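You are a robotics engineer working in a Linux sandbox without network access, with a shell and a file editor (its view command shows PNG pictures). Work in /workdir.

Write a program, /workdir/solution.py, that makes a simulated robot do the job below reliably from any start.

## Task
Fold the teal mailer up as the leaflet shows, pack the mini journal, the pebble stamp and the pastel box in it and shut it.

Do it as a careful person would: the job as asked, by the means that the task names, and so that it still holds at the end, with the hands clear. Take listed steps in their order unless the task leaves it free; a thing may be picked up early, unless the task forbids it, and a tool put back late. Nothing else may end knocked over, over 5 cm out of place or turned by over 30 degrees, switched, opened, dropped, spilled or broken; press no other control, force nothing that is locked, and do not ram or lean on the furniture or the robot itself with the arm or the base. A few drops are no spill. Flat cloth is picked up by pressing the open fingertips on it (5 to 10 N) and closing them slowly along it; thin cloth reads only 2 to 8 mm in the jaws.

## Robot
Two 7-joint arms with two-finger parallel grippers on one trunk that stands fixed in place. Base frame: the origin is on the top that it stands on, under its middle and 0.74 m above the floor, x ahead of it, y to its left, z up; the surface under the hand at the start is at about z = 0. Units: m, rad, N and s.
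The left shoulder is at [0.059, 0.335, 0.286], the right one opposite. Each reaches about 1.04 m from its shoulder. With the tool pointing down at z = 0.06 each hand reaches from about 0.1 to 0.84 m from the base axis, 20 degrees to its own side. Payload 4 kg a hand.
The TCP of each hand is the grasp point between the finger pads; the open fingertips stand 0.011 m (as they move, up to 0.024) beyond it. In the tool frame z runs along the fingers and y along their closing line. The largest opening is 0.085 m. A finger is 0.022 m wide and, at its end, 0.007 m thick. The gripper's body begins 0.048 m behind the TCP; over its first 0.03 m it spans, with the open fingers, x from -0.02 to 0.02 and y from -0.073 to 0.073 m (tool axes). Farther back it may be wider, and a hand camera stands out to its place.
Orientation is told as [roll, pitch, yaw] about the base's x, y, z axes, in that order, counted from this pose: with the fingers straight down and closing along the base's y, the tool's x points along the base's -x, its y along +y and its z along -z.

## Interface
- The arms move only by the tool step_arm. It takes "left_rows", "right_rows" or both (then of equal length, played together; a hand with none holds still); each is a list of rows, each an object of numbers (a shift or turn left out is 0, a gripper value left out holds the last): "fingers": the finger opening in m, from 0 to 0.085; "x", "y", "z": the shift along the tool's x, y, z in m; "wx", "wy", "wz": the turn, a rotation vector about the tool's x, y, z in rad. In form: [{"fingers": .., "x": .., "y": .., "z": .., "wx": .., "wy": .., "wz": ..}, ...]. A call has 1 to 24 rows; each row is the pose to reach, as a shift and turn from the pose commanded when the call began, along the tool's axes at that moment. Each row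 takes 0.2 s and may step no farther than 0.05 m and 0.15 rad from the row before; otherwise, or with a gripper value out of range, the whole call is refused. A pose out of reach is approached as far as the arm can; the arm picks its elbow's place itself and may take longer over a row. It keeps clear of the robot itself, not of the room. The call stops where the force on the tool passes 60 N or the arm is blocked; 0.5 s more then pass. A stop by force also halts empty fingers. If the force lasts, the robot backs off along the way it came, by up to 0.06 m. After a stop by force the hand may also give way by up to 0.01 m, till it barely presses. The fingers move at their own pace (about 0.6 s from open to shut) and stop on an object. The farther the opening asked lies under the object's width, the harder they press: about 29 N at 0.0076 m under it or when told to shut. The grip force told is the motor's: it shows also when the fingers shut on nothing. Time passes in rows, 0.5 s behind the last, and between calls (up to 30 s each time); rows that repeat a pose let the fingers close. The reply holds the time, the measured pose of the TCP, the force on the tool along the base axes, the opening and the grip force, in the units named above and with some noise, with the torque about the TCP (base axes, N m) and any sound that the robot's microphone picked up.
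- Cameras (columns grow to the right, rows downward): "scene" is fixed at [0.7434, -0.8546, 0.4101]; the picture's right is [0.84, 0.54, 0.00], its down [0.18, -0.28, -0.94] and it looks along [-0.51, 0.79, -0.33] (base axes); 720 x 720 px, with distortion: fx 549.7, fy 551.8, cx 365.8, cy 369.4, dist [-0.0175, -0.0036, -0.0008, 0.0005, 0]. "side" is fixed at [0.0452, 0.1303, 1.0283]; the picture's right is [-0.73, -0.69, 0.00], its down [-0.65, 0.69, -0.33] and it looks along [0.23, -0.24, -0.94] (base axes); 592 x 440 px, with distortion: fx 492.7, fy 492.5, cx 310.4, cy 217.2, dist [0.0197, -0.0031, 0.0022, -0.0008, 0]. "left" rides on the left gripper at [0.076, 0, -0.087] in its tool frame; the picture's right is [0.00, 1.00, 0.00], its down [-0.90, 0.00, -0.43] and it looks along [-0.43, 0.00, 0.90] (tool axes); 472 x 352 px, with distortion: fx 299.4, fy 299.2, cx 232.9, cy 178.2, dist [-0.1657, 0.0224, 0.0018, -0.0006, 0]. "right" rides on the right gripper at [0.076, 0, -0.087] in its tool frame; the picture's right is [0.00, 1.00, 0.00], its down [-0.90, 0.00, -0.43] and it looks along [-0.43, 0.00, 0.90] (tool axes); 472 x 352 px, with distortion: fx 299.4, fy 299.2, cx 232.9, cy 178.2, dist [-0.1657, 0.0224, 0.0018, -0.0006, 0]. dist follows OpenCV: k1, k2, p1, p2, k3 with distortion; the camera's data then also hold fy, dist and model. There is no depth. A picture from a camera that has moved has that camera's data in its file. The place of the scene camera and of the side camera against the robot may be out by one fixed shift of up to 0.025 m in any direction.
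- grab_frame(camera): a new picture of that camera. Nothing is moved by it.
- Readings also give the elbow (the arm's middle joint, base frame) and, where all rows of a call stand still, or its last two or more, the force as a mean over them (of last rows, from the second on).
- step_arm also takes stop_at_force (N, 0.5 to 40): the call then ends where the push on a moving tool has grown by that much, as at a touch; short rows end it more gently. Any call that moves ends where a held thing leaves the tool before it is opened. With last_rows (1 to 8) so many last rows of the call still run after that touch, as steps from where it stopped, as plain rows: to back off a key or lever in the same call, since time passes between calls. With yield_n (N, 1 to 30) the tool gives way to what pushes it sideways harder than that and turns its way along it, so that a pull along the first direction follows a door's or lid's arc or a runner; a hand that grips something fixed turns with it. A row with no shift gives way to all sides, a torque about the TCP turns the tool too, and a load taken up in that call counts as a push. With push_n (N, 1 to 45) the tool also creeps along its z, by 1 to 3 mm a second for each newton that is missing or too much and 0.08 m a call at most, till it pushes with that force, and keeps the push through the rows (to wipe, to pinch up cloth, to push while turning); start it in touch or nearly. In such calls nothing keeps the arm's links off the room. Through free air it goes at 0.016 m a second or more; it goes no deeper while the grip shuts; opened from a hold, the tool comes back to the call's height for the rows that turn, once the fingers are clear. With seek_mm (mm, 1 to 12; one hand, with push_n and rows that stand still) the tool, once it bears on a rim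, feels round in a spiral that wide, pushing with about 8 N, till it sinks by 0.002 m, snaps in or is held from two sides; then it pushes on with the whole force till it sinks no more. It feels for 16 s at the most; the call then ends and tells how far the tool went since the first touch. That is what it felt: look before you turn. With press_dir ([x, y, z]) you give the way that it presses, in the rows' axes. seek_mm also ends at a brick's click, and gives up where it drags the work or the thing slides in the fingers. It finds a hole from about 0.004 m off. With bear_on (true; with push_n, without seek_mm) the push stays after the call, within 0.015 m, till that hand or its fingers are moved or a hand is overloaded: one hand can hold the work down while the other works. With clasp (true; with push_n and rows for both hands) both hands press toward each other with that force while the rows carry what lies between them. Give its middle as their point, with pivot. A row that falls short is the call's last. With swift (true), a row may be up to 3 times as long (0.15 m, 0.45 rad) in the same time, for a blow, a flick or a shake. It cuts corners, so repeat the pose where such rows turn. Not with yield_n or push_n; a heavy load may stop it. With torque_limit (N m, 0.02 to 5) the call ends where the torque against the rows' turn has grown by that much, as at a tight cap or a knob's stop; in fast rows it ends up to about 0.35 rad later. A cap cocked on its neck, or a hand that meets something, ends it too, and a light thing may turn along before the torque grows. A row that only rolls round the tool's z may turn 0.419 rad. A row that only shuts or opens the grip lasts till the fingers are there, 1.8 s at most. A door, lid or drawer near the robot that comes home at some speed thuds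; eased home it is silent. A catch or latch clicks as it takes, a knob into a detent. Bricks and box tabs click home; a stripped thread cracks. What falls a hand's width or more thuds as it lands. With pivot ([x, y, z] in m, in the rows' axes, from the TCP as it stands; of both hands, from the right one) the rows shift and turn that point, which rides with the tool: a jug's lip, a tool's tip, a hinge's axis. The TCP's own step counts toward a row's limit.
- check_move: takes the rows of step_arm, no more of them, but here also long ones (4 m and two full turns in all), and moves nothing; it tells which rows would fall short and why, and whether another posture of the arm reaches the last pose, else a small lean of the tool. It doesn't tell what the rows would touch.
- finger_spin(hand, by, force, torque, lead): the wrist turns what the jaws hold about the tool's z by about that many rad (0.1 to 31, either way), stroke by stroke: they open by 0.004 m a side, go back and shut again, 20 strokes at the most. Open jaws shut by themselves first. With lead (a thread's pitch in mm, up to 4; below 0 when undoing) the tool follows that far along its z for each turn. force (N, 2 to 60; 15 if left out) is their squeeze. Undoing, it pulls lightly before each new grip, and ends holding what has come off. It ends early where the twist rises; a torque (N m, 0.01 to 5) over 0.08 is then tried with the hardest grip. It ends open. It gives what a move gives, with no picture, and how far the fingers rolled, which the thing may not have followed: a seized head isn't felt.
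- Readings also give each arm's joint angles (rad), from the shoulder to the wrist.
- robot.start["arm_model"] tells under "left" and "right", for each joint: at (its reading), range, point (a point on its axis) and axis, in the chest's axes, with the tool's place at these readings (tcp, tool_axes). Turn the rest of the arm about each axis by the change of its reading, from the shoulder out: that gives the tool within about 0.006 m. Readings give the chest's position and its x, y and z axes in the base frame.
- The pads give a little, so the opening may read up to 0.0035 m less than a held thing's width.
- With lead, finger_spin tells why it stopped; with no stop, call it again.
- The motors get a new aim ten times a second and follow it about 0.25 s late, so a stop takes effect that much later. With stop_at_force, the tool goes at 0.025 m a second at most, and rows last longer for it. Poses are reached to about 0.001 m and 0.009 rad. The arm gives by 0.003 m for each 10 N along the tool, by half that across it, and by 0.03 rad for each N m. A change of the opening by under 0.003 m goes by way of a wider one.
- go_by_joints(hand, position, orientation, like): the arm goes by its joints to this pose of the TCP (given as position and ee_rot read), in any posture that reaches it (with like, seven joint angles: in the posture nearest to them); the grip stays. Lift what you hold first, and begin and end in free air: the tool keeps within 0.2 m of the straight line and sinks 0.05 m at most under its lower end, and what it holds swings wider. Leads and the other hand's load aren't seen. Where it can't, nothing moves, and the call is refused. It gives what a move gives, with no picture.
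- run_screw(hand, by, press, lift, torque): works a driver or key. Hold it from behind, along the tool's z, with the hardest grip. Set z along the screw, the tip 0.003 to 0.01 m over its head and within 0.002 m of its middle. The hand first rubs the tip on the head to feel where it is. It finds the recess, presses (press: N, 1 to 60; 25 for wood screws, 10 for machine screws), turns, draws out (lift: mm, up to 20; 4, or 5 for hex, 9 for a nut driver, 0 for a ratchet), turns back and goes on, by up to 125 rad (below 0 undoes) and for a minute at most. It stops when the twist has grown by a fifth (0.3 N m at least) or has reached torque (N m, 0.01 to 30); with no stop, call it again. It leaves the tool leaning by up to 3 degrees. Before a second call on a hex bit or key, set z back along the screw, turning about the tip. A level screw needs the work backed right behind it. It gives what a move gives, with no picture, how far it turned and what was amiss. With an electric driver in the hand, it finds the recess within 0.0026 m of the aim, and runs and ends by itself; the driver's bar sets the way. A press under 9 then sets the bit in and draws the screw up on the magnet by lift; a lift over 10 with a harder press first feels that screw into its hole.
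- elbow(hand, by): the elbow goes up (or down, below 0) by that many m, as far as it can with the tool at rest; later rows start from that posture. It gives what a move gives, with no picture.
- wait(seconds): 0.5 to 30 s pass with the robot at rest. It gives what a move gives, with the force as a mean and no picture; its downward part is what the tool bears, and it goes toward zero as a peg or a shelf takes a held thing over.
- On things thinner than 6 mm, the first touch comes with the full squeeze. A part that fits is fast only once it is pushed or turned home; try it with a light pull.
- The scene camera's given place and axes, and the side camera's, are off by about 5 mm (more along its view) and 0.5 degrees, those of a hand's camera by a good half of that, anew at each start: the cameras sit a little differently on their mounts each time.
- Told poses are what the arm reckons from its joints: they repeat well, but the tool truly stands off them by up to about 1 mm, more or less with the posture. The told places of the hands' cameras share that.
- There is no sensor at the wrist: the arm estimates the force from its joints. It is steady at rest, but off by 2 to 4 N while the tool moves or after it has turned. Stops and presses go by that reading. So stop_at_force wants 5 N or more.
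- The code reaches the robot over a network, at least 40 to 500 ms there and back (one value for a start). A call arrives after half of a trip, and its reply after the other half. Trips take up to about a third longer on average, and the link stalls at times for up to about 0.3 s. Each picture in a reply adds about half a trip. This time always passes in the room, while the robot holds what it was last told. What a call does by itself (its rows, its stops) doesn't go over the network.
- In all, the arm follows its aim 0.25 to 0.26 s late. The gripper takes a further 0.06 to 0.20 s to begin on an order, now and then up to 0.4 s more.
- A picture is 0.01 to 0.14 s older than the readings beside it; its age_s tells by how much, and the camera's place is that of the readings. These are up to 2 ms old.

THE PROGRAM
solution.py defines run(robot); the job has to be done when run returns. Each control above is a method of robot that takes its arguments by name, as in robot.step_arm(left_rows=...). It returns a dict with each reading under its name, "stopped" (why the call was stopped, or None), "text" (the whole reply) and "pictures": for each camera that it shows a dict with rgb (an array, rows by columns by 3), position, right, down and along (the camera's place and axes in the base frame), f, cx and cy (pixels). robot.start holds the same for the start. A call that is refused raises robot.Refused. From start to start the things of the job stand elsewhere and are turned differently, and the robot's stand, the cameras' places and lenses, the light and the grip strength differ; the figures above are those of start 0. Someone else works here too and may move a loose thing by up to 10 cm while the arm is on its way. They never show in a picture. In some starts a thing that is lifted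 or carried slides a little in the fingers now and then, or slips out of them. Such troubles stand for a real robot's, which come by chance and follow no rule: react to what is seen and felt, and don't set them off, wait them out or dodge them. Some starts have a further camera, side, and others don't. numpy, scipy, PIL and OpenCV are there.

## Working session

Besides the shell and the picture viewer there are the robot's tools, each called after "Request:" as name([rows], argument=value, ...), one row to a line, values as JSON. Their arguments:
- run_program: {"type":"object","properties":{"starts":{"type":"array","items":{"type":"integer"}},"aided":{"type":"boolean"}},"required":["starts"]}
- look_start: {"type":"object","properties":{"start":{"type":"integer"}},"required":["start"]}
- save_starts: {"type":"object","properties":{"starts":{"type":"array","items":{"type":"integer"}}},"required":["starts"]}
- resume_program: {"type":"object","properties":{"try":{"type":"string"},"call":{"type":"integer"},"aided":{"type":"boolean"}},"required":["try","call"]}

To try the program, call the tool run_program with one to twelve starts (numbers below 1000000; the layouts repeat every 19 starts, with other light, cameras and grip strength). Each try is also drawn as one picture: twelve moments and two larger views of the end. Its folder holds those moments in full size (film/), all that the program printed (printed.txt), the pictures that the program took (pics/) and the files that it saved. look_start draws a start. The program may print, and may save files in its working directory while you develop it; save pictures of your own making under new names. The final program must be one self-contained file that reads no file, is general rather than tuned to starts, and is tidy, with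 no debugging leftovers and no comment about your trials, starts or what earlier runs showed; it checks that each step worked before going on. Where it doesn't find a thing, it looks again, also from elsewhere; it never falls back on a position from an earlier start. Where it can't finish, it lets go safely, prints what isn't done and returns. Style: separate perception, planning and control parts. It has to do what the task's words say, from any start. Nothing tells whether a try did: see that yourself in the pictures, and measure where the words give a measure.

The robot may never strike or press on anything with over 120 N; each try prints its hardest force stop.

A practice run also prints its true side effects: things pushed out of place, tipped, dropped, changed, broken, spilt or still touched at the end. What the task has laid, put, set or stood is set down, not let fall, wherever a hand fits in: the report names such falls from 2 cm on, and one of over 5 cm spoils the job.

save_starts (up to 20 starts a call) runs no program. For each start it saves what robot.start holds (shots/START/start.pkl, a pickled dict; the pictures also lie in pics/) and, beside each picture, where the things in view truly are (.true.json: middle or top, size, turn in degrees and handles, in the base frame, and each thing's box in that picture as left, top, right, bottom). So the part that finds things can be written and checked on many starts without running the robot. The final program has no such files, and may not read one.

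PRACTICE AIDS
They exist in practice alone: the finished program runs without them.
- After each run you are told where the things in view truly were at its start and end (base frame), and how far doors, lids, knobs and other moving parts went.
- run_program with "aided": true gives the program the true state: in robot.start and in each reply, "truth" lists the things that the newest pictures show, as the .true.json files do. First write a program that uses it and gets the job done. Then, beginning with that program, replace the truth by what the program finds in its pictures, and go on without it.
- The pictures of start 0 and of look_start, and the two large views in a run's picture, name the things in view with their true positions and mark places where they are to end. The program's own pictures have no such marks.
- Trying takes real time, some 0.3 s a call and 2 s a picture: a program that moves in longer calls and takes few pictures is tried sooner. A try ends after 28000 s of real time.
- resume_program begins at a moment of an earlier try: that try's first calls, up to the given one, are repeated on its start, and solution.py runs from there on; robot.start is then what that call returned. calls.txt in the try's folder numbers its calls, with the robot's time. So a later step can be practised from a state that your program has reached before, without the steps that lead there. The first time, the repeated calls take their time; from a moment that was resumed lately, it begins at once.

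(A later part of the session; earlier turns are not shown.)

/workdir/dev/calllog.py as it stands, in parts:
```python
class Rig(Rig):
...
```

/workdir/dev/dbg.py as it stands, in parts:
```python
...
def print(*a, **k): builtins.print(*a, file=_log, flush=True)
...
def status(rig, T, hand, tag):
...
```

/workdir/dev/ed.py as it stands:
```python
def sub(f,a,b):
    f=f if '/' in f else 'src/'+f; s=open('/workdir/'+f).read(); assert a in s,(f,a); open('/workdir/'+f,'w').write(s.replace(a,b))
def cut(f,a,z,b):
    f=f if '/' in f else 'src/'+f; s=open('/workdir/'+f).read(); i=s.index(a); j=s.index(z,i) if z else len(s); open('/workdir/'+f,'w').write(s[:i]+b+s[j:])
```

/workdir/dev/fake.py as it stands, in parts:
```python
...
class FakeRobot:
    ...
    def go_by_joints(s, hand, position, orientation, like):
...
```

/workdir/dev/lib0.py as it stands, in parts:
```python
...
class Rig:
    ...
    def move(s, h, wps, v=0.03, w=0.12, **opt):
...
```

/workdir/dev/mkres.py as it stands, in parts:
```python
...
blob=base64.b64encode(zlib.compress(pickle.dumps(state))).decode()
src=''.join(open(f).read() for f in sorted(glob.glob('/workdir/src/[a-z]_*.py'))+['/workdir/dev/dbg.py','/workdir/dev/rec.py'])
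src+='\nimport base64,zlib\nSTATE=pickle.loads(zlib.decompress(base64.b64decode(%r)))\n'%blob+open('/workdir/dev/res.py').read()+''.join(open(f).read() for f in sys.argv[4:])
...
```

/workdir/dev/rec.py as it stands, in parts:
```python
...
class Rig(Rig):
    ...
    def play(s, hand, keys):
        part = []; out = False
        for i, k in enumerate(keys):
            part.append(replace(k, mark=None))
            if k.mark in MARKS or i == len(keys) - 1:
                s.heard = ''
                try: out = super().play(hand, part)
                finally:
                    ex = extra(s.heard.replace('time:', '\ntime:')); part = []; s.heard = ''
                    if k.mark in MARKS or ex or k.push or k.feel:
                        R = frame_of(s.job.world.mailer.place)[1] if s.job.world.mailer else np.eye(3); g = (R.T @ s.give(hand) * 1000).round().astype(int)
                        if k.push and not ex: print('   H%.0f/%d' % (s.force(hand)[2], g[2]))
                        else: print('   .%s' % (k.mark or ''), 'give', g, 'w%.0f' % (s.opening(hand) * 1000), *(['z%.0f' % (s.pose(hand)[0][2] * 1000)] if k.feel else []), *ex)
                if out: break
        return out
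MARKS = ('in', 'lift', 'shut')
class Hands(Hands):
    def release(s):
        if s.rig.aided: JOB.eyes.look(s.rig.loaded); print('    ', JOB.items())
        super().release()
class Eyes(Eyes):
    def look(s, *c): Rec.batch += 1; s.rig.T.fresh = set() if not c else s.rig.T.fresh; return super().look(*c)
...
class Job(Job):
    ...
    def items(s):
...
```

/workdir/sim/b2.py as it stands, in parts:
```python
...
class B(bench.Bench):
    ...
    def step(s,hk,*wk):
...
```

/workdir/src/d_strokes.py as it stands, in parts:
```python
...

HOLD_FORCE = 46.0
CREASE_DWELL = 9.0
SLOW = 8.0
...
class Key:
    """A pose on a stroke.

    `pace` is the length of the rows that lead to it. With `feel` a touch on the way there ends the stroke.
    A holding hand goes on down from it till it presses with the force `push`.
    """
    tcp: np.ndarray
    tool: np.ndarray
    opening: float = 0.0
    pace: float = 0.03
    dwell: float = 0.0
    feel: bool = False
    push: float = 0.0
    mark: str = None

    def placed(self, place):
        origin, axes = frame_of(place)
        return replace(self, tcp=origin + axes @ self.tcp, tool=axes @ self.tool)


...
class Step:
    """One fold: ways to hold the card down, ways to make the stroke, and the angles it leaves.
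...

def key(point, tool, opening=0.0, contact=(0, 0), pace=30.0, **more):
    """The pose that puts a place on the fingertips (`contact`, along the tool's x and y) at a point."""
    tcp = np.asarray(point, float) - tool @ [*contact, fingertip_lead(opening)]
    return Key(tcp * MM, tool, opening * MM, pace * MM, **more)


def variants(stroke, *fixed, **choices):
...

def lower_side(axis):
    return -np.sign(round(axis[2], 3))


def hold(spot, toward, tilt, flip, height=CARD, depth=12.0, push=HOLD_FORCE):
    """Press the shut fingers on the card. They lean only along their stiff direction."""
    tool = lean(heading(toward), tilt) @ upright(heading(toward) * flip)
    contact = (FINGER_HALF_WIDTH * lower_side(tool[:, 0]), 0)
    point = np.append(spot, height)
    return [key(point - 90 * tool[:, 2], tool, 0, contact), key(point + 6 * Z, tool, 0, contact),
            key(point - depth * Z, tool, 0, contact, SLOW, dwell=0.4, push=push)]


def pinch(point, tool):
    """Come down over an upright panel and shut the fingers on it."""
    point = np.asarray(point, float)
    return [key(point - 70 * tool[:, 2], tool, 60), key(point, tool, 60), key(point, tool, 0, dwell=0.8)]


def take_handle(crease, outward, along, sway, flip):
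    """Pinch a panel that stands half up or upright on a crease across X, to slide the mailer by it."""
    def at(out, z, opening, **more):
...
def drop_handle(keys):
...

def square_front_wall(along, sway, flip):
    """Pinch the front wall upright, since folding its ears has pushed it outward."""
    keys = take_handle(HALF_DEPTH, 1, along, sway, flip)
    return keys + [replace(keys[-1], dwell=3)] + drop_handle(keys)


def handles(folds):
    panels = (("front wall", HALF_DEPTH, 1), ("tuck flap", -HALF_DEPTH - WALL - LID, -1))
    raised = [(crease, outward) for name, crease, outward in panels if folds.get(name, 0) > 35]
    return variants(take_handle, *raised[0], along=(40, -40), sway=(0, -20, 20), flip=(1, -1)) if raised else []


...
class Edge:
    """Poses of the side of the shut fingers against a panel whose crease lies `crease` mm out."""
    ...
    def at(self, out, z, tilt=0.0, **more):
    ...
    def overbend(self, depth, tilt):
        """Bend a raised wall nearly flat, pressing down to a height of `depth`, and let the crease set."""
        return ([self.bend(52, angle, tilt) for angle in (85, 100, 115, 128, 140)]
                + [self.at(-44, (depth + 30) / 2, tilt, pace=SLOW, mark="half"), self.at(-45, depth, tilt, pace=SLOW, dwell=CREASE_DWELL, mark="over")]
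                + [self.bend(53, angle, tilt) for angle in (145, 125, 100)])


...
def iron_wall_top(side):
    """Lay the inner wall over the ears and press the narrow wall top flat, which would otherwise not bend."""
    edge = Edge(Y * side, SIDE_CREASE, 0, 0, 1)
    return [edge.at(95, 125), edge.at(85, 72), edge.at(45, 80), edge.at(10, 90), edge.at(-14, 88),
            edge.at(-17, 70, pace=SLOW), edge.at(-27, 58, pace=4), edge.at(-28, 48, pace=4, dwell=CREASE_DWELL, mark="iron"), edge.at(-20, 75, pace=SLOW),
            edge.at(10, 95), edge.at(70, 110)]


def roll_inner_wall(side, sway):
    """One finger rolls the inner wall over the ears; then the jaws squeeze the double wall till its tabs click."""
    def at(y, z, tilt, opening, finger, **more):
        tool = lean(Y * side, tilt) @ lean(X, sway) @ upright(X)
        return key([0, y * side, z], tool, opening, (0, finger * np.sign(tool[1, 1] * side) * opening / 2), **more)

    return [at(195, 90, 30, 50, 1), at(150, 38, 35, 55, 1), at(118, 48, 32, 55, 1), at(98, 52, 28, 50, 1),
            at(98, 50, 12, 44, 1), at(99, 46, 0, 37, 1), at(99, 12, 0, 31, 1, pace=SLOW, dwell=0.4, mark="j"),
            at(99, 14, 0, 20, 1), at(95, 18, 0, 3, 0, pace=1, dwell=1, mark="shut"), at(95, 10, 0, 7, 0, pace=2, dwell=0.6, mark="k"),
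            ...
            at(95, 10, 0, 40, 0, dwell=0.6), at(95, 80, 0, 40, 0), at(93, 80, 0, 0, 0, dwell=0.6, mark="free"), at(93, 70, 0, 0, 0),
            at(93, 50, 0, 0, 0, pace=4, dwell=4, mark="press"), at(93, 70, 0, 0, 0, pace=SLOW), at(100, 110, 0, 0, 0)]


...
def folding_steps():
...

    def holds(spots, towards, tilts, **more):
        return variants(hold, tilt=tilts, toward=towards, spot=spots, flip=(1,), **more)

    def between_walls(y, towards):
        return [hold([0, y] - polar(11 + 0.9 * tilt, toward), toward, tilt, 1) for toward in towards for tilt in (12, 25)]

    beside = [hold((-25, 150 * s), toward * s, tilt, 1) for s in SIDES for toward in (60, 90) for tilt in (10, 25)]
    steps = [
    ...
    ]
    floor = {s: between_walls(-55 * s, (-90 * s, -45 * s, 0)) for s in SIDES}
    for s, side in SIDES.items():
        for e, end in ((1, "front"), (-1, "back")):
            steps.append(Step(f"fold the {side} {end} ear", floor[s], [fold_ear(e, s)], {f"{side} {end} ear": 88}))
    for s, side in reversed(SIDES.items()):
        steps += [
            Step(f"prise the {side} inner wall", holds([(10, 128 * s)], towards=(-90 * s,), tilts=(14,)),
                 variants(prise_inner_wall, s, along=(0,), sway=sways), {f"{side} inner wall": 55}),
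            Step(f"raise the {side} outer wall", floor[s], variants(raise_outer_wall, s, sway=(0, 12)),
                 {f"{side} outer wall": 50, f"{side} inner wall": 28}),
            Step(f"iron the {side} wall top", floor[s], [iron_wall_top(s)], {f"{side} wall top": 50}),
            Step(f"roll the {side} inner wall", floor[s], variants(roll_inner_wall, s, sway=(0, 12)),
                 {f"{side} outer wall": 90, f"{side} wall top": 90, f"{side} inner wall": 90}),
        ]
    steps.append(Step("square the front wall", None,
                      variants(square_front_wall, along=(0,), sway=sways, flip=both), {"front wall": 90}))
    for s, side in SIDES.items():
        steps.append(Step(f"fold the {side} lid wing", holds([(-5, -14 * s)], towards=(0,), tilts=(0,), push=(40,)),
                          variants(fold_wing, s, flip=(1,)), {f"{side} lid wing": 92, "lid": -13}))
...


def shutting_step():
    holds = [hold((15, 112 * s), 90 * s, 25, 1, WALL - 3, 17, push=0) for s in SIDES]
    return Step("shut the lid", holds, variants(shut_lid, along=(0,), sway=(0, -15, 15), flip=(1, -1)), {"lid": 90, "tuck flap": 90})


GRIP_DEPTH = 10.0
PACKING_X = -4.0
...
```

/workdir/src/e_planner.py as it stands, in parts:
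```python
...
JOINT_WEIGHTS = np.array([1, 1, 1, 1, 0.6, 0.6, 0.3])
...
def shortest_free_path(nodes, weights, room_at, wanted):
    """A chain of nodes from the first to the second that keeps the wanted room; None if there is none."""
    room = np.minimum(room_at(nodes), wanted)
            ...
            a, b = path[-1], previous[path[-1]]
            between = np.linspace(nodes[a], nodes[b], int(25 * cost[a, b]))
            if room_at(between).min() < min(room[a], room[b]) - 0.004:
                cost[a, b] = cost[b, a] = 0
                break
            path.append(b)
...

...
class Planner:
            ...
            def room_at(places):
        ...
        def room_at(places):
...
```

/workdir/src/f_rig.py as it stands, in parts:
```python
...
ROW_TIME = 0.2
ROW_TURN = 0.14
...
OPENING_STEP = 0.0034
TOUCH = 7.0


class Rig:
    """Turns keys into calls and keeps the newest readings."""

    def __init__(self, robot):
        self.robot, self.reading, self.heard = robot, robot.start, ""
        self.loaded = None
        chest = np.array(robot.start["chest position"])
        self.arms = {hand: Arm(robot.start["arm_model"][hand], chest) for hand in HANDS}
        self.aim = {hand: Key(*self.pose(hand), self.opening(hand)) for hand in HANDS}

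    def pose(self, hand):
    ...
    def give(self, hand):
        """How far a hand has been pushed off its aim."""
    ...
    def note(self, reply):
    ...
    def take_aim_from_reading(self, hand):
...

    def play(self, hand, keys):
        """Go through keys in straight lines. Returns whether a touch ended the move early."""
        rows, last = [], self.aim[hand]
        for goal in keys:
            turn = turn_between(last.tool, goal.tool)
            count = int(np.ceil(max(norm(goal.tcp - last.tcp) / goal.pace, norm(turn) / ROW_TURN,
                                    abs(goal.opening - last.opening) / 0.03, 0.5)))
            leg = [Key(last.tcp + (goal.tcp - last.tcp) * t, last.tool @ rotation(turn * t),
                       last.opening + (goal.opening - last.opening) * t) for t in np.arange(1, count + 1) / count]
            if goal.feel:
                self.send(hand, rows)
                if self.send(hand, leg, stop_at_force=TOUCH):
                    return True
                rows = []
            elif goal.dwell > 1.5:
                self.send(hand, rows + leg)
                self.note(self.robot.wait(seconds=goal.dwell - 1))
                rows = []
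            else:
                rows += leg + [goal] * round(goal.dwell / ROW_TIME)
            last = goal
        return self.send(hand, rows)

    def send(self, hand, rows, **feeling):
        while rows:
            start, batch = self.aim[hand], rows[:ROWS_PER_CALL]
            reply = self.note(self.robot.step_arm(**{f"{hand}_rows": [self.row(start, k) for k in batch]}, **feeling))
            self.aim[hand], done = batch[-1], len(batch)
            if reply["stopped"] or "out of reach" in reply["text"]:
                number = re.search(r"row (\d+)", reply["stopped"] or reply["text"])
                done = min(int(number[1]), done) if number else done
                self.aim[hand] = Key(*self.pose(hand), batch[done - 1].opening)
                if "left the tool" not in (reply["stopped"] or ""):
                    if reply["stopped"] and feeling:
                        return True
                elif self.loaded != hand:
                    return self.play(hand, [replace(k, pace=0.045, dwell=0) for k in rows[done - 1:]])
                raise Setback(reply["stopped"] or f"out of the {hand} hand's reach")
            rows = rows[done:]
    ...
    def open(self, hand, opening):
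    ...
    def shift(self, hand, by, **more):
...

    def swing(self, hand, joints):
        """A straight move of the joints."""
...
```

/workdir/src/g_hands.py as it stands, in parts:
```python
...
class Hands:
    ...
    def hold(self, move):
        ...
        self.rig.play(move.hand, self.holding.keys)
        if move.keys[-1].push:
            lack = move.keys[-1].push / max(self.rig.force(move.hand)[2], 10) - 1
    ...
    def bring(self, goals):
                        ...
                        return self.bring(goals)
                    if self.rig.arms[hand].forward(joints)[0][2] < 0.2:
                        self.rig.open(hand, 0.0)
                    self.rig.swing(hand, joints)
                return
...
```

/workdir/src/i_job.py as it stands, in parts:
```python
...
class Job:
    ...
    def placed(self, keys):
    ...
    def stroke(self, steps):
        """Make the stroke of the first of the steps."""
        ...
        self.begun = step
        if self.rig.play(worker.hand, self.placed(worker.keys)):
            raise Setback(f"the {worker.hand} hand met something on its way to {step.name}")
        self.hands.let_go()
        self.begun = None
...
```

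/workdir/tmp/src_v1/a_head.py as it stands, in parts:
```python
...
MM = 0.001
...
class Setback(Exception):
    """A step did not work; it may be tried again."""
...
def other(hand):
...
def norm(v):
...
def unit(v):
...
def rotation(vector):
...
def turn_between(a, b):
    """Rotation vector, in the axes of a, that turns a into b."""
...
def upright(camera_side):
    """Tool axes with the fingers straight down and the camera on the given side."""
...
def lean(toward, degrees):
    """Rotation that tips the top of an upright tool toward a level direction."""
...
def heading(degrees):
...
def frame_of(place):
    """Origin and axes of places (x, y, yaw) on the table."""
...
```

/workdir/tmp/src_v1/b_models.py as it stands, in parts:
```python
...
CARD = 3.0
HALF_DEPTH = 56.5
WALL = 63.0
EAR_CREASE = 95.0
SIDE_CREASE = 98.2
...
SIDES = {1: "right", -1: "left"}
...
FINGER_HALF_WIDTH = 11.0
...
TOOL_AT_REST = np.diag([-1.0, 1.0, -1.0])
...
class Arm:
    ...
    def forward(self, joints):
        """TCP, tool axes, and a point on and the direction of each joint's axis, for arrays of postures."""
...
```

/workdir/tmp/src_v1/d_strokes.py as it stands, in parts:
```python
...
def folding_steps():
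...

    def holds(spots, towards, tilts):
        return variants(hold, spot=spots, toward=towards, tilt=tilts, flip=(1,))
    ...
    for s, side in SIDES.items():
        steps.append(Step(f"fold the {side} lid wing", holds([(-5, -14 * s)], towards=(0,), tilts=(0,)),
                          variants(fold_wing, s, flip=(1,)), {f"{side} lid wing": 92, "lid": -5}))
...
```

View /workdir/tmp/m.png

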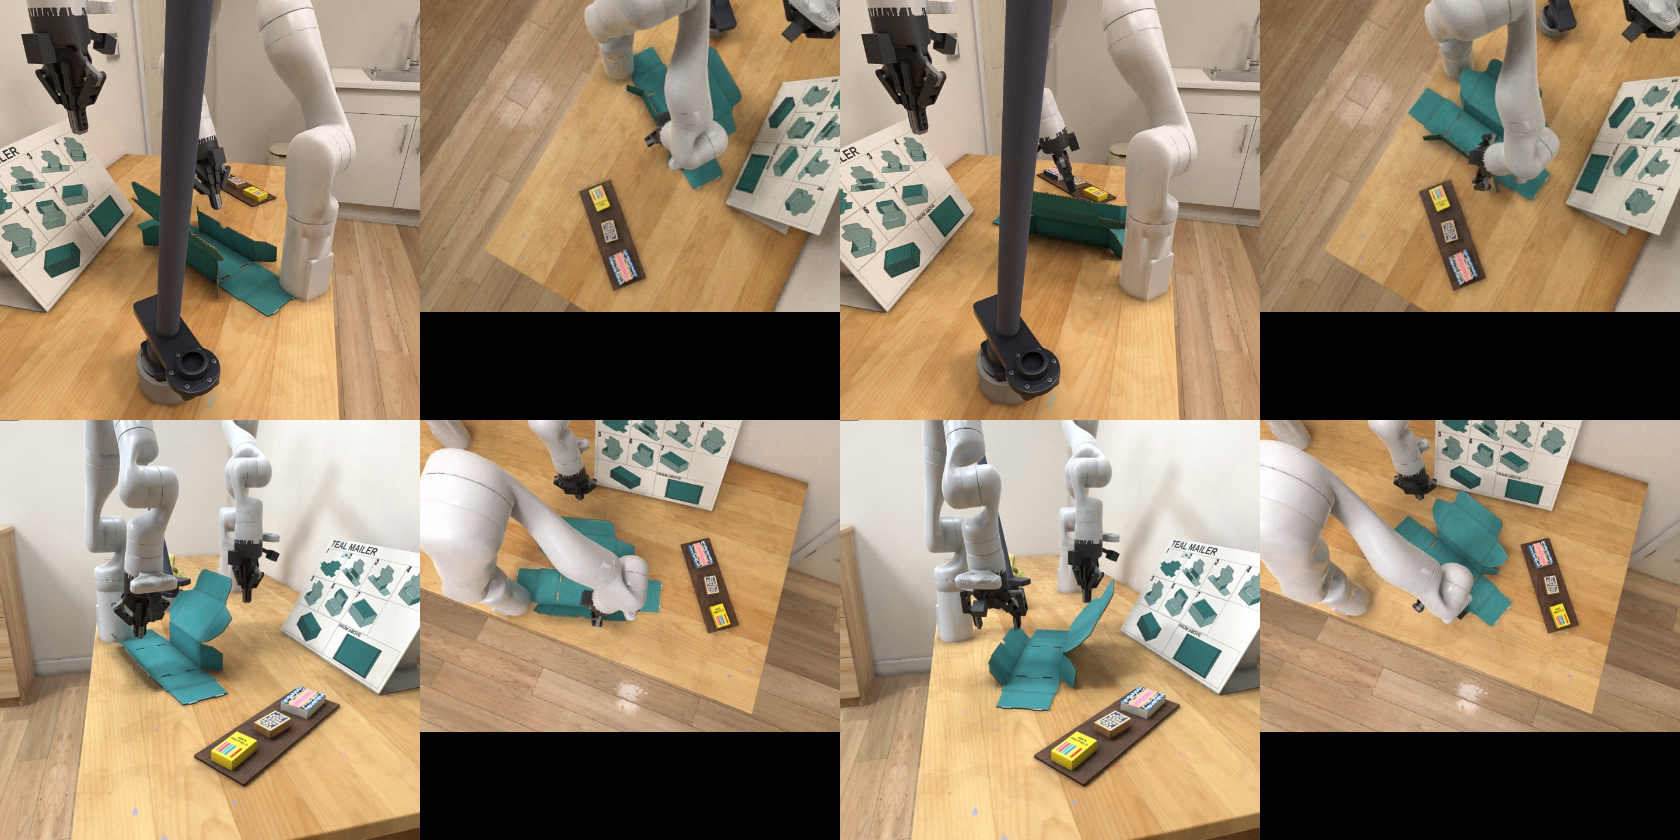

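```bash
cd /workdir && cp -r src tmp/src_v2 && cat > tmp/e.py <<'EOF'
exec(open('/workdir/dev/ed.py').read())
# ---- rig
cut('f_rig.py','    def play(self, hand, keys):','    def send(','''    def play(self, hand, keys):
        """Go through keys in straight lines. Returns whether a touch ended the move early."""
        rows = []
        for goal in keys:
            if goal.push or goal.feel:
                self.send(hand, rows)
                rows = []
            leg = rows_between(rows[-1] if rows else self.aim[hand], goal)
            if goal.push:
                self.press(hand, goal)
            elif goal.feel:
                if self.send(hand, leg, stop_at_force=TOUCH):
                    return True
            elif goal.dwell > 1.5:
                self.send(hand, rows + leg)
                self.wait(goal.dwell - 1)
                rows = []
            else:
                rows += leg + leg[-1:] * round(goal.dwell / ROW_TIME)
        return self.send(hand, rows)

    def press(self, hand, goal):
        """Go toward a key as far as it takes to press with its force, and follow the card as it yields."""
        for pause in np.array([0.2, 0.8]) * goal.dwell:
            for _ in range(5):
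                force, way = norm(self.force(hand)), goal.tcp - self.aim[hand].tcp
                softness = norm(self.give(hand)) / force if force > 2 * TOUCH else LEAST_SOFTNESS
                advance = min((goal.push - force) * softness, norm(way), 0.012)
                if advance < 0.7 * MM:
                    break
                self.shift(hand, advance * unit(way), pace=4 * MM)
            if pause:
                self.wait(pause)

    def wait(self, seconds):
        self.note(self.robot.wait(seconds=float(seconds)))

''')
sub('f_rig.py','''TOUCH = 7.0

''','''TOUCH = 7.0
LEAST_SOFTNESS = 0.00022


def rows_between(start, goal):
    turn = turn_between(start.tool, goal.tool)
    count = int(np.ceil(max(norm(goal.tcp - start.tcp) / goal.pace, norm(turn) / ROW_TURN,
                            abs(goal.opening - start.opening) / 0.03, 0.5)))
    return [Key(start.tcp + (goal.tcp - start.tcp) * t, start.tool @ rotation(turn * t),
                start.opening + (goal.opening - start.opening) * t) for t in np.arange(1, count + 1) / count]

''')
sub('f_rig.py','''                self.aim[hand] = Key(*self.pose(hand), batch[done - 1].opening)
''','''                self.aim[hand] = Key(*self.pose(hand), batch[done - 1].opening)
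                if norm(self.force(other(hand))) < 2 * TOUCH:
                    self.take_aim_from_reading(other(hand))
''')
cut('f_rig.py','    def swing(',None,'''    def swing(self, hand, goal):
        """A straight move of the joints, in pieces short enough to keep the robot on that line."""
        start = self.joints(hand)
        for joints in np.linspace(start, goal, 2 + int(norm((goal - start) * JOINT_WEIGHTS)))[1:]:
            tcp, tool = self.arms[hand].forward(joints)[:2]
            orientation = Rotation.from_matrix(tool @ TOOL_AT_REST).as_euler("xyz")
            try:
                self.note(self.robot.go_by_joints(hand=hand, position=tcp.tolist(), orientation=orientation.tolist(),
                                                  like=joints.tolist()))
            except self.robot.Refused:
                if norm(joints - self.joints(hand)) < 0.5:
                    self.play(hand, [Key(tcp, tool, self.aim[hand].opening)])
                else:
                    self.swing(hand, (joints + self.joints(hand)) / 2)
                    self.swing(hand, joints)
            self.take_aim_from_reading(hand)
            if self.reading["stopped"]:
                raise Setback(f"the {hand} hand: {self.reading['stopped']}")


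''')
# ---- strokes
sub('d_strokes.py','HOLD_FORCE = 46.0\n','HOLD_FORCE = 36.0\nCREASE_FORCE = 38.0\n')
sub('d_strokes.py','''    A holding hand goes on down from it till it presses with the force `push`.''','''    With `push` the hand goes toward it only till it presses with that force.''')
sub('d_strokes.py','    pace: float = 0.03','    pace: float = 0.02')
sub('d_strokes.py','contact=(0, 0), pace=30.0, **more','contact=(0, 0), pace=20.0, **more')
cut('d_strokes.py','def hold(spot','def pinch(','''def hold(spot, toward, tilt, height=CARD, depth=28.0):
    """Press the shut fingers on the card. They lean only along their stiff direction."""
    tool = lean(heading(toward), tilt) @ upright(heading(toward))
    contact = (FINGER_HALF_WIDTH * lower_side(tool[:, 0]), 0)
    point = np.append(spot, height)
    return [key(point - 90 * tool[:, 2], tool, 0, contact), key(point + 6 * Z, tool, 0, contact),
            key(point - 7 * Z, tool, 0, contact, 5), key(point - depth * Z, tool, 0, contact, push=HOLD_FORCE)]


def side_wall_holds():
    return [hold((15, 112 * s), 90 * s, 25, WALL - 3, 17) for s in SIDES]


''')
sub('d_strokes.py','''[self.at(-44, (depth + 30) / 2, tilt, pace=SLOW, mark="half"), self.at(-45, depth, tilt, pace=SLOW, dwell=CREASE_DWELL, mark="over")]''',
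 '''[self.at(-44, 20, tilt, pace=SLOW), self.at(-45, depth, tilt, push=CREASE_FORCE, dwell=CREASE_DWELL)]''')
sub('d_strokes.py','spot=spots, flip=(1,), **more)','spot=spots)')
sub('d_strokes.py','def holds(spots, towards, tilts, **more):','def holds(spots, towards, tilts):')
sub('d_strokes.py','toward), toward, tilt, 1) for','toward), toward, tilt) for')
sub('d_strokes.py','toward * s, tilt, 1) for','toward * s, tilt) for')
sub('d_strokes.py',', tilts=(0,), push=(40,)),',', tilts=(0,)),')
cut('d_strokes.py','def shutting_step():','GRIP_DEPTH','''def shutting_step():
    return Step("shut the lid", side_wall_holds(), variants(shut_lid, along=(0,), sway=(0, -15, 15), flip=(1, -1)),
                {"lid": 90, "tuck flap": 90})


''')
# ---- hands
cut('g_hands.py','''        if move.keys[-1].push:''','    def release(','''
    def work(self, hand, keys):
        """Make a stroke. If it breaks off, the hand leaves along it, so as not to catch on the card."""
        try:
            if self.rig.play(hand, keys):
                raise Setback(f"the {hand} hand met something on its way")
        except Setback:
            with contextlib.suppress(Setback):
                if self.holding:
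                    self.rig.play(self.holding.hand, self.holding.keys[-1:])
                self.rig.play(hand, way_out(keys, self.rig.aim[hand]))
            raise

''')
sub('d_strokes.py','def lower_side(axis):','''def way_out(keys, stop):
    """Keys that lead out of a stroke from where it stopped: backward, unless its work lies behind it."""
    offsets = np.array([np.append(k.tcp - stop.tcp, k.opening - stop.opening) for k in keys])
    passed = np.argmin(norm(offsets[:-1]) + norm(offsets[1:]) - norm(np.diff(offsets, axis=0))) + 1
    way = keys[passed + 1:] if any(k.dwell >= 1 for k in keys[:passed]) else keys[:passed][::-1]
    return [Key(k.tcp, k.tool, k.opening, SLOW * MM) for k in way if not k.push]


def lower_side(axis):''')
sub('g_hands.py','''                    if self.rig.arms[hand].forward(joints)[0][2] < 0.2:
                        self.rig.open(hand, 0.0)
''','''                    self.rig.open(hand, 0.0)
''')
sub('i_job.py','''        if self.rig.play(worker.hand, self.placed(worker.keys)):
            raise Setback(f"the {worker.hand} hand met something on its way to {step.name}")
''','''        self.hands.work(worker.hand, self.placed(worker.keys))
''')
# ---- planner: room has to grow away from a tight end
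sub('e_planner.py','''            between = np.linspace(nodes[a], nodes[b], int(25 * cost[a, b]))
            if room_at(between).min() < min(room[a], room[b]) - 0.004:''','''            between = np.linspace(nodes[a], nodes[b], int(25 * cost[a, b]))
            growth = 2 * wanted * norm((between - nodes[a]) * weights)
            needed = np.minimum(wanted, np.minimum(room[a] + growth, room[b] + growth[::-1]))
            if np.any(room_at(between) < needed - 0.004):''')
sub('e_planner.py','''    """A chain of nodes from the first to the second that keeps the wanted room; None if there is none."""''','''    """A chain of nodes from the first to the second that keeps the wanted room, save close to these two; or None."""''')
# ---- dev
sub('dev/rec.py',"if k.mark in MARKS or i == len(keys) - 1:","if k.mark in MARKS or k.push or i == len(keys) - 1:")
sub('dev/rec.py',"if k.push and not ex: print('   H%.0f/%d' % (s.force(hand)[2], g[2]))","if k.push: print('   %s%.0f/%d' % ('P' if k.dwell else 'H', norm(s.force(hand)), g[2]), *(['-%.0f' % (norm(k.tcp - s.aim[hand].tcp) * 1000)] if k.dwell else []), *ex)")
EOF
python3 tmp/e.py; cat > dev/x_iron.py <<'EOF'
class Hands(Hands):
    def work(s, hand, keys):
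        T = s.rig.T; R = frame_of(T.place)[1]
        for i, k in enumerate(keys):
            s.rig.play(hand, [k])
            if 3 <= i <= 9: T.look(tag='k%d' % i); status(s.rig, T, hand, 'k%d' % i)
EOF
python3 dev/mkres.py 022_start244 305 1 dev/x_iron.py
```

```text
resume at ('iron the left wall top', '305') done 11
```

Request:
resume_program(try="022_start244", call=305, aided=true)

```text
start 244: the program ran to its end; ended at 614 s after 46 calls; force stops 0; side effects: none; picture: runs/025_start244/film.png
truly, at the start (base frame, m): teal mailer middle [0.269, -0.389, 0.002], turned -31.0 degrees; mini journal middle [0.65, -0.439, 0.015], turned -7.0 degrees; teal mailer inside top [0.271, -0.386, 0.003], turned -31.0 degrees; pebble stamp middle [0.632, -0.543, 0.016], turned -16.0 degrees; pastel box middle [0.61, -0.639, 0.015], turned -8.0 degrees; teal mailer right wall top middle [0.411, -0.473, 0.002], turned to 0.0 degrees (shut 90.0, open 0.0); teal mailer right inner wall middle [0.44, -0.491, 0.002], turned to 0.0 degrees (shut 90.0, open 0.0); teal mailer right outer wall middle [0.381, -0.456, 0.002], turned to -0.0 degrees (shut 90.0, open 0.0); teal mailer right front ear middle [0.328, -0.525, 0.002], turned to -0.0 degrees (shut 90.0, open 0.0); teal mailer tuck flap middle [0.401, -0.168, 0.002], turned to -0.0 degrees (shut 90.0, open 0.0); teal mailer right back ear middle [0.417, -0.376, 0.002], turned to 0.0 degrees (shut 90.0, open 0.0); teal mailer left lid wing middle [0.264, -0.182, 0.002], turned to 0.0 degrees (shut 90.0, open 0.0); teal mailer lid middle [0.359, -0.239, 0.002], turned to -0.0 degrees (shut 90.0, open 0.0); teal mailer front wall middle [0.224, -0.464, 0.002], turned to 0.0 degrees (shut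 90.0, open 0.0); leaflet middle [0.663, -0.104, 0.133], turned -39.0 degrees; teal mailer right lid wing middle [0.454, -0.295, 0.002], turned to 0.0 degrees (shut 90.0, open 0.0)
truly, at the end (base frame, m): teal mailer middle [0.361, -0.307, 0.002], turned -57.0 degrees; mini journal middle [0.65, -0.439, 0.015], turned -7.0 degrees; teal mailer inside top [0.364, -0.305, 0.003], turned -57.0 degrees; pebble stamp middle [0.632, -0.543, 0.016], turned -16.0 degrees; pastel box middle [0.61, -0.639, 0.015], turned -8.0 degrees; teal mailer left inner wall middle [0.299, -0.211, 0.082], turned to 33.3 degrees (shut 90.0, open 0.0); teal mailer left wall top middle [0.287, -0.193, 0.056], turned to 45.8 degrees (shut 90.0, open 0.0); teal mailer right front ear middle [0.383, -0.405, 0.034], turned to 91.1 degrees (shut 90.0, open 0.0); teal mailer right back ear middle [0.443, -0.367, 0.035], turned to 88.8 degrees (shut 90.0, open 0.0); teal mailer front wall middle [0.311, -0.34, 0.033], turned to 83.7 degrees (shut 90.0, open 0.0); teal mailer back wall middle [0.413, -0.274, 0.033], turned to 81.0 degrees (shut 90.0, open 0.0); teal mailer lid middle [0.45, -0.249, 0.102], turned to -37.1 degrees (shut 90.0, open 0.0); teal mailer left outer wall middle [0.297, -0.209, 0.027], turned to 53.3 degrees (shut 90.0, open 0.0); teal mailer right lid wing middle [0.51, -0.342, 0.102], turned to 0.1 degrees (shut 90.0, open 0.0); teal mailer left lid wing middle [0.39, -0.157, 0.102], turned to 0.9 degrees (shut 90.0, open 0.0); teal mailer left back ear middle [0.34, -0.207, 0.035], turned to 88.9 degrees (shut 90.0, open 0.0)
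truly, parts that move: teal mailer right wall top turns from 90 (shut) to 0 (open) degrees: 0 at the start, 0 to 2.1 on the way, 0.8 at the end; teal mailer right inner wall turns from 90 (shut) to 0 (open) degrees: 0 at the start, 0 to 0 on the way, -0 at the end; teal mailer right outer wall turns from 90 (shut) to 0 (open) degrees: -0 at the start, -0.2 to 0.5 on the way, 0.2 at the end; teal mailer right front ear turns from 90 (shut) to 0 (open) degrees: -0 at the start, -34.4 to 154.6 on the way, 91.1 at the end; teal mailer tuck flap turns from 90 (shut) to 0 (open) degrees: -0 at the start, -9.6 to 47.7 on the way, 16.2 at the end; teal mailer right back ear turns from 90 (shut) to 0 (open) degrees: 0 at the start, -73.3 to 150.8 on the way, 88.8 at the end; teal mailer left lid wing turns from 90 (shut) to 0 (open) degrees: 0 at the start, 0 to 1.1 on the way, 0.9 at the end; teal mailer lid turns from 90 (shut) to 0 (open) degrees: -0 at the start, -67.7 to 6.4 on the way, -37.1 at the end
```

```bash
cd /workdir && cat runs/025_start244/log.txt | sed 's/  */ /g; s/\[ /[/g'; cat dev/mont.py; ls runs/025_start244
```

```text
## iron the left wall top call 0 t570 real 986
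 margin 29 left
 fit 0.05 [-0.1 0.8 0.1] d0.5 | liw=26 rfe=91 rbe=89 front=84 back=81 lid=-37 low=49 lbe=89 BOX 360 -307 -147.3
 H37/14
 fit 0.05 [-0.1 0.9 0.1] d0.6 | lfe=91
 k3 n20 t590 give [0 -1 0] F [-1 0 0] w0 liw=32 lwt=2 low=77
 k4 n23 t591 give [0 0 0] F [0 -1 -1] w0 liw=39 lwt=3 low=90
 k5 n26 t593 give [0 0 2] F [-1 0 4] w0 liw=80 lwt=10 low=89
 k6 n29 t594 give [0 1 10] F [-1 -2 14] w0 liw=33 lwt=67 low=93 lbe=108 lfe=125
 k7 n33 t605 give [0 2 18] F [-3 -7 26] w0 liw=11 lwt=80 lbe=111 lfe=128
 k8 n36 t607 give [0 -1 0] F [0 0 -1] w0 liw=35 low=79 lbe=89 lfe=91
 k9 n39 t608 give [0 0 0] F [1 1 -1] w0 liw=33 low=53
 fit 0.05 [-0.1 1.1 0.2] d0.5 | lwt=46
 VERDICT True 42 true 45.8
## end call 45 t612 real 1109
 min -172 268 z6 yaw50 tilt0; peb -100 345 z6 yaw41 tilt0; pas -30 414 z6 yaw49 tilt0
import sys,glob,pickle,numpy as np
from PIL import Image, ImageDraw
# usage: mont.py out cols scale files...
out,cols,sc=sys.argv[1],int(sys.argv[2]),float(sys.argv[3]); ims=[]
for f in sys.argv[4:]:
    im=Image.fromarray(pickle.load(open(f,'rb'))['pic']['rgb']) if f.endswith('pkl') else Image.open(f).convert('RGB')
    im=im.resize((int(im.width*sc),int(im.height*sc)),Image.LANCZOS); ImageDraw.Draw(im).text((3,3),f[-28:],fill=(255,0,0)); ims.append(im)
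W=max(i.width for i in ims);H=max(i.height for i in ims)
M=Image.new('RGB',(W*cols,H*((len(ims)+cols-1)//cols)))
for i,im in enumerate(ims): M.paste(im,(W*(i%cols),H*(i//cols)))
M.save(out)
calls.txt
film
film.png
log.txt
pics
printed.txt
rec00.pkl
rec01.pkl
rec02.pkl
sc000_k3.jpg
sc001_k4.jpg
sc002_k5.jpg
sc003_k6.jpg
sc004_k7.jpg
sc005_k8.jpg
sc006_k9.jpg
si000_k3.jpg
si001_k4.jpg
si002_k5.jpg
si003_k6.jpg
si004_k7.jpg
si005_k8.jpg
si006_k9.jpg
solution.py
```

```bash
cd /workdir && cat > dev/x_iron.py <<'EOF'
class Hands(Hands):
    def work(s, hand, keys):
        T = s.rig.T; R = frame_of(T.place)[1]; edge = Edge(-Y, SIDE_CREASE, 0, 0, 1)
        def go(tag, *ks): Rig.__mro__[1].play(s.rig, hand, JOB.placed(ks)); T.look(tag=tag); status(s.rig, T, hand, tag)
        s.rig.play(hand, keys[:6])
        for out in (-28, -25, -22, -32):
            go('%d_20' % out, edge.at(out + 1, 58, pace=4), edge.at(out, 34, push=22))
            go('%d_32' % out, edge.at(out, 34, push=32))
            go('%d_42' % out, edge.at(out, 30, push=42))
            go('up', edge.at(-20, 75, pace=SLOW), edge.at(10, 95))
            s.rig.play(hand, keys[3:6])
        s.rig.play(hand, keys[-2:])
EOF
python3 dev/mkres.py 022_start244 305 1 dev/x_iron.py
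```

```text
resume at ('iron the left wall top', '305') done 11
```

Request:
resume_program(try="022_start244", call=305, aided=true)

```text
start 244: the program ran to its end; ended at 645 s after 89 calls; force stops 0; side effects: none; picture: runs/026_start244/film.png
truly, at the start (base frame, m): teal mailer middle [0.269, -0.389, 0.002], turned -31.0 degrees; mini journal middle [0.65, -0.439, 0.015], turned -7.0 degrees; teal mailer inside top [0.271, -0.386, 0.003], turned -31.0 degrees; pebble stamp middle [0.632, -0.543, 0.016], turned -16.0 degrees; pastel box middle [0.61, -0.639, 0.015], turned -8.0 degrees; teal mailer right wall top middle [0.411, -0.473, 0.002], turned to 0.0 degrees (shut 90.0, open 0.0); teal mailer right inner wall middle [0.44, -0.491, 0.002], turned to 0.0 degrees (shut 90.0, open 0.0); teal mailer right outer wall middle [0.381, -0.456, 0.002], turned to -0.0 degrees (shut 90.0, open 0.0); teal mailer right front ear middle [0.328, -0.525, 0.002], turned to -0.0 degrees (shut 90.0, open 0.0); teal mailer tuck flap middle [0.401, -0.168, 0.002], turned to -0.0 degrees (shut 90.0, open 0.0); teal mailer right back ear middle [0.417, -0.376, 0.002], turned to 0.0 degrees (shut 90.0, open 0.0); teal mailer left lid wing middle [0.264, -0.182, 0.002], turned to 0.0 degrees (shut 90.0, open 0.0); teal mailer lid middle [0.359, -0.239, 0.002], turned to -0.0 degrees (shut 90.0, open 0.0); teal mailer front wall middle [0.224, -0.464, 0.002], turned to 0.0 degrees (shut 90.0, open 0.0); leaflet middle [0.663, -0.104, 0.133], turned -39.0 degrees; teal mailer right lid wing middle [0.454, -0.295, 0.002], turned to 0.0 degrees (shut 90.0, open 0.0)
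truly, at the end (base frame, m): teal mailer middle [0.361, -0.307, 0.002], turned -57.0 degrees; mini journal middle [0.65, -0.439, 0.015], turned -7.0 degrees; teal mailer inside top [0.364, -0.305, 0.003], turned -57.0 degrees; pebble stamp middle [0.632, -0.543, 0.016], turned -16.0 degrees; pastel box middle [0.61, -0.639, 0.015], turned -8.0 degrees; teal mailer left inner wall middle [0.298, -0.21, 0.083], turned to 32.2 degrees (shut 90.0, open 0.0); teal mailer left wall top middle [0.287, -0.193, 0.055], turned to 43.9 degrees (shut 90.0, open 0.0); teal mailer right front ear middle [0.386, -0.404, 0.032], turned to 91.1 degrees (shut 90.0, open 0.0); teal mailer right back ear middle [0.441, -0.369, 0.033], turned to 88.7 degrees (shut 90.0, open 0.0); teal mailer lid middle [0.441, -0.255, 0.107], turned to -37.1 degrees (shut 90.0, open 0.0); teal mailer front wall middle [0.313, -0.338, 0.033], turned to 88.9 degrees (shut 90.0, open 0.0); teal mailer back wall middle [0.41, -0.275, 0.033], turned to 87.1 degrees (shut 90.0, open 0.0); teal mailer right lid wing middle [0.501, -0.348, 0.107], turned to 0.1 degrees (shut 90.0, open 0.0); teal mailer left lid wing middle [0.381, -0.163, 0.107], turned to 0.8 degrees (shut 90.0, open 0.0); teal mailer left outer wall middle [0.297, -0.209, 0.027], turned to 53.1 degrees (shut 90.0, open 0.0); teal mailer left back ear middle [0.336, -0.208, 0.033], turned to 87.2 degrees (shut 90.0, open 0.0)
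truly, parts that move: teal mailer right wall top turns from 90 (shut) to 0 (open) degrees: 0 at the start, 0 to 0.8 on the way, 0.8 at the end; teal mailer right inner wall turns from 90 (shut) to 0 (open) degrees: 0 at the start, 0 to 0 on the way, 0 at the end; teal mailer right outer wall turns from 90 (shut) to 0 (open) degrees: -0 at the start, -0 to 0.2 on the way, 0.2 at the end; teal mailer right front ear turns from 90 (shut) to 0 (open) degrees: -0 at the start, -0 to 91.1 on the way, 91.1 at the end; teal mailer tuck flap turns from 90 (shut) to 0 (open) degrees: -0 at the start, -0 to -0 on the way, -0 at the end; teal mailer right back ear turns from 90 (shut) to 0 (open) degrees: 0 at the start, 0 to 88.8 on the way, 88.7 at the end; teal mailer left lid wing turns from 90 (shut) to 0 (open) degrees: 0 at the start, 0 to 0.9 on the way, 0.8 at the end; teal mailer lid turns from 90 (shut) to 0 (open) degrees: -0 at the start, -37.1 to -0 on the way, -37.1 at the end
```

```bash
cd /workdir && cat runs/026_start244/log.txt | sed 's/  */ /g; s/\[ /[/g'; python3 dev/mont.py tmp/m.png 4 1 runs/025_start244/sc00[2-5]* runs/026_start244/sc00[26]* runs/026_start244/sc01[04]*
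```

```text
## iron the left wall top call 0 t570 real 2
 margin 29 left
 fit 0.05 [-0.1 0.8 0.1] d0.5 | liw=26 rfe=91 rbe=89 front=84 back=81 lid=-37 low=49 lbe=89 BOX 360 -307 -147.3
 H38/13
 fit 0.05 [-0.1 0.8 0.1] d0.6 | lfe=91
 -28_20 n21 t593 give [0 1 15] F [-3 -5 22] w0 liw=16 lwt=76 low=93 lbe=110 lfe=129
 -28_32 n24 t594 give [0 1 22] F [-3 -9 30] w0 liw=12 lwt=78
 -28_42 n27 t596 give [0 2 29] F [-5 -13 42] w0 liw=10 lbe=111 lfe=131
 up n30 t598 give [0 0 0] F [-1 1 -2] w0 liw=32 low=53 lbe=89 lfe=91
 -25_20 n37 t604 give [0 4 17] F [-1 0 21] w0 liw=46 back=82 low=72 lbe=110
 -25_32 n40 t606 give [0 6 24] F [-2 2 31] w0 liw=40 back=84 low=74 lbe=116
 -25_42 n44 t608 give [0 11 33] F [-3 5 42] w0 liw=34 back=88 low=78 lbe=129 lfe=95
 up n47 t611 give [0 0 1] F [1 0 -1] w0 liw=32 back=84 low=53 lbe=89 lfe=86
 -22_20 n54 t617 give [0 4 18] F [-2 -1 23] w0 liw=48 low=69 lbe=104 lfe=90
 -22_32 n57 t619 give [0 6 24] F [-2 0 32] w0 liw=46 back=86 low=72 lbe=110 lfe=96
 -22_42 n61 t621 give [0 10 32] F [-3 3 41] w0 liw=43 front=87 back=89 low=76 lbe=120 lfe=105
 up n64 t624 give [0 0 1] F [-1 1 -1] w0 liw=32 back=87 low=53 lbe=89 lfe=86
 -32_20 n72 t631 give [0 6 19] F [-2 3 22] w0 liw=51 front=92 low=80 lfe=119
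 -32_32 n75 t633 give [0 6 27] F [-3 -2 35] w0 
 -32_42 n78 t634 give [0 6 32] F [-4 -6 43] w0 lfe=117
 up n81 t637 give [0 0 0] F [1 1 -2] w0 liw=32 front=89 low=53 lbe=87 lfe=88
 fit 0.05 [-0.1 0.9 -0.1] d0.5 | lwt=44
 VERDICT True 40 true 43.9
## end call 88 t644 real 200
 min -170 268 z6 yaw50 tilt0; peb -98 346 z6 yaw41 tilt0; pas -27 414 z6 yaw49 tilt0
```

View /workdir/tmp/m.png

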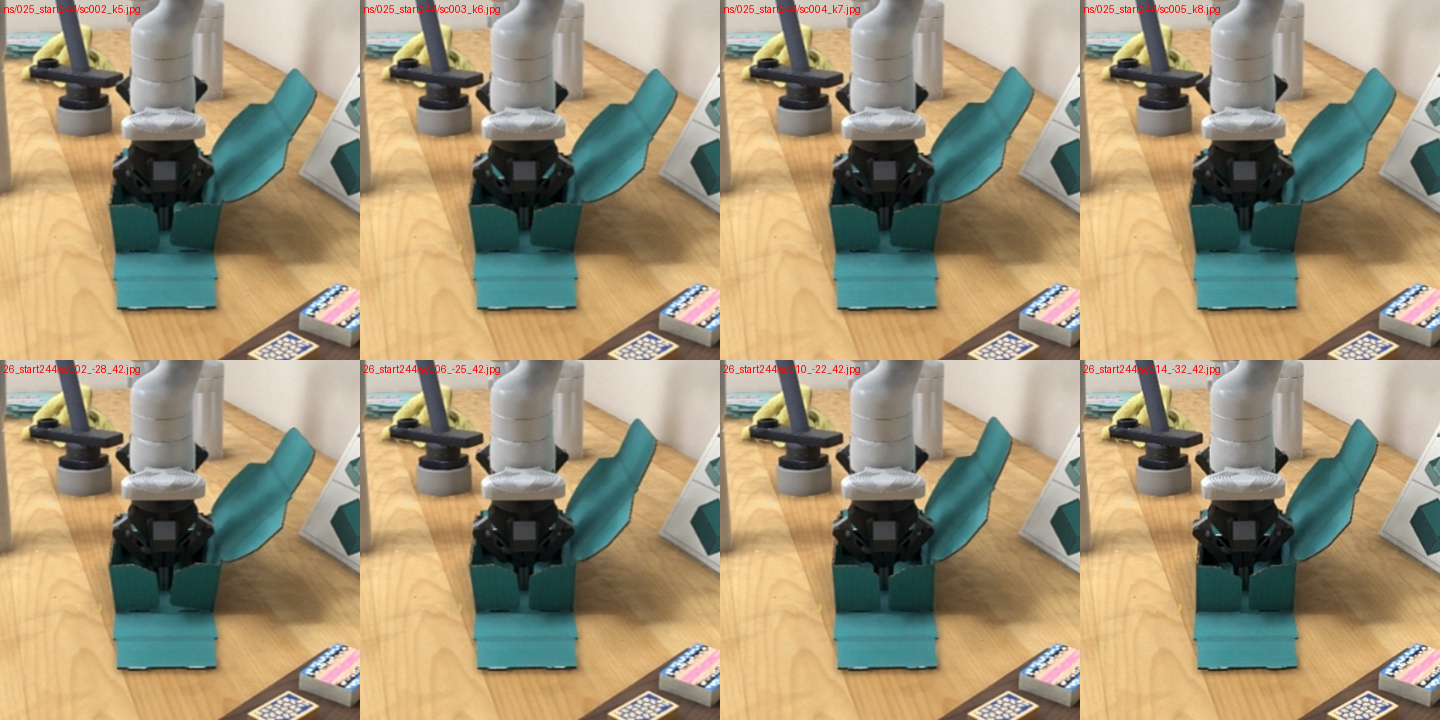

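```bash
cd /workdir && cat > tmp/e.py <<'EOF'
exec(open('/workdir/dev/ed.py').read())
cut('d_strokes.py','def square_front_wall(','def handles(','''def tipped_inward(k, end, degrees):
    """A key turned about the crease of the front wall (end 1) or of the back wall (end -1)."""
    pivot, turn = np.array([end * HALF_DEPTH, 0, CARD / 2]) * MM, lean(-end * X, degrees)
    return replace(k, tcp=pivot + turn @ (k.tcp - pivot), tool=turn @ k.tool, pace=3 * MM, dwell=3)


def square_front_wall(along, sway, flip):
    """Pinch the front wall upright, since folding its ears has pushed it outward."""
    keys = take_handle(HALF_DEPTH, 1, along, sway, flip)
    return keys + [tipped_inward(keys[-1], 1, 3)] + drop_handle(keys)


def square_back_wall(side, tilt):
    """Pull the back wall upright by one of its ears."""
    keys = pinch([-22, (EAR_CREASE + CARD / 2) * side, 25], lean(X, tilt) @ upright(X))
    pulled = tipped_inward(keys[-1], -1, 13)
    return keys + [pulled, replace(pulled, opening=keys[0].opening, dwell=0.6), keys[0]]


''')
sub('d_strokes.py','''    for s, side in reversed(SIDES.items()):
        steps += [''','''    steps += [
        Step("square the back wall", None, variants(square_back_wall, side=SIDES, tilt=(0, 15)), {"back wall": 90}, 10),
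        Step("square the front wall", None, variants(square_front_wall, along=(0,), sway=sways, flip=both),
             {"front wall": 90}, 10),
    ]
    for s, side in reversed(SIDES.items()):
        steps += [''')
cut('d_strokes.py','''    steps.append(Step("square the front wall", None,''','''    for s, side in SIDES.items():
        steps.append(Step(f"fold the {side} lid wing"''','')
sub('d_strokes.py','''edge.at(-28, 48, pace=4, dwell=CREASE_DWELL, mark="iron")''','''edge.at(-28, 42, push=30, dwell=CREASE_DWELL)''')
sub('d_strokes.py','''at(93, 50, 0, 0, 0, pace=4, dwell=4, mark="press")''','''at(93, 44, 0, 0, 0, push=30, dwell=4)''')
EOF
python3 tmp/e.py; python3 dev/mkres.py 022_start244 261 13
```

```text
resume at ('prise the left inner wall', '261') done 9
```

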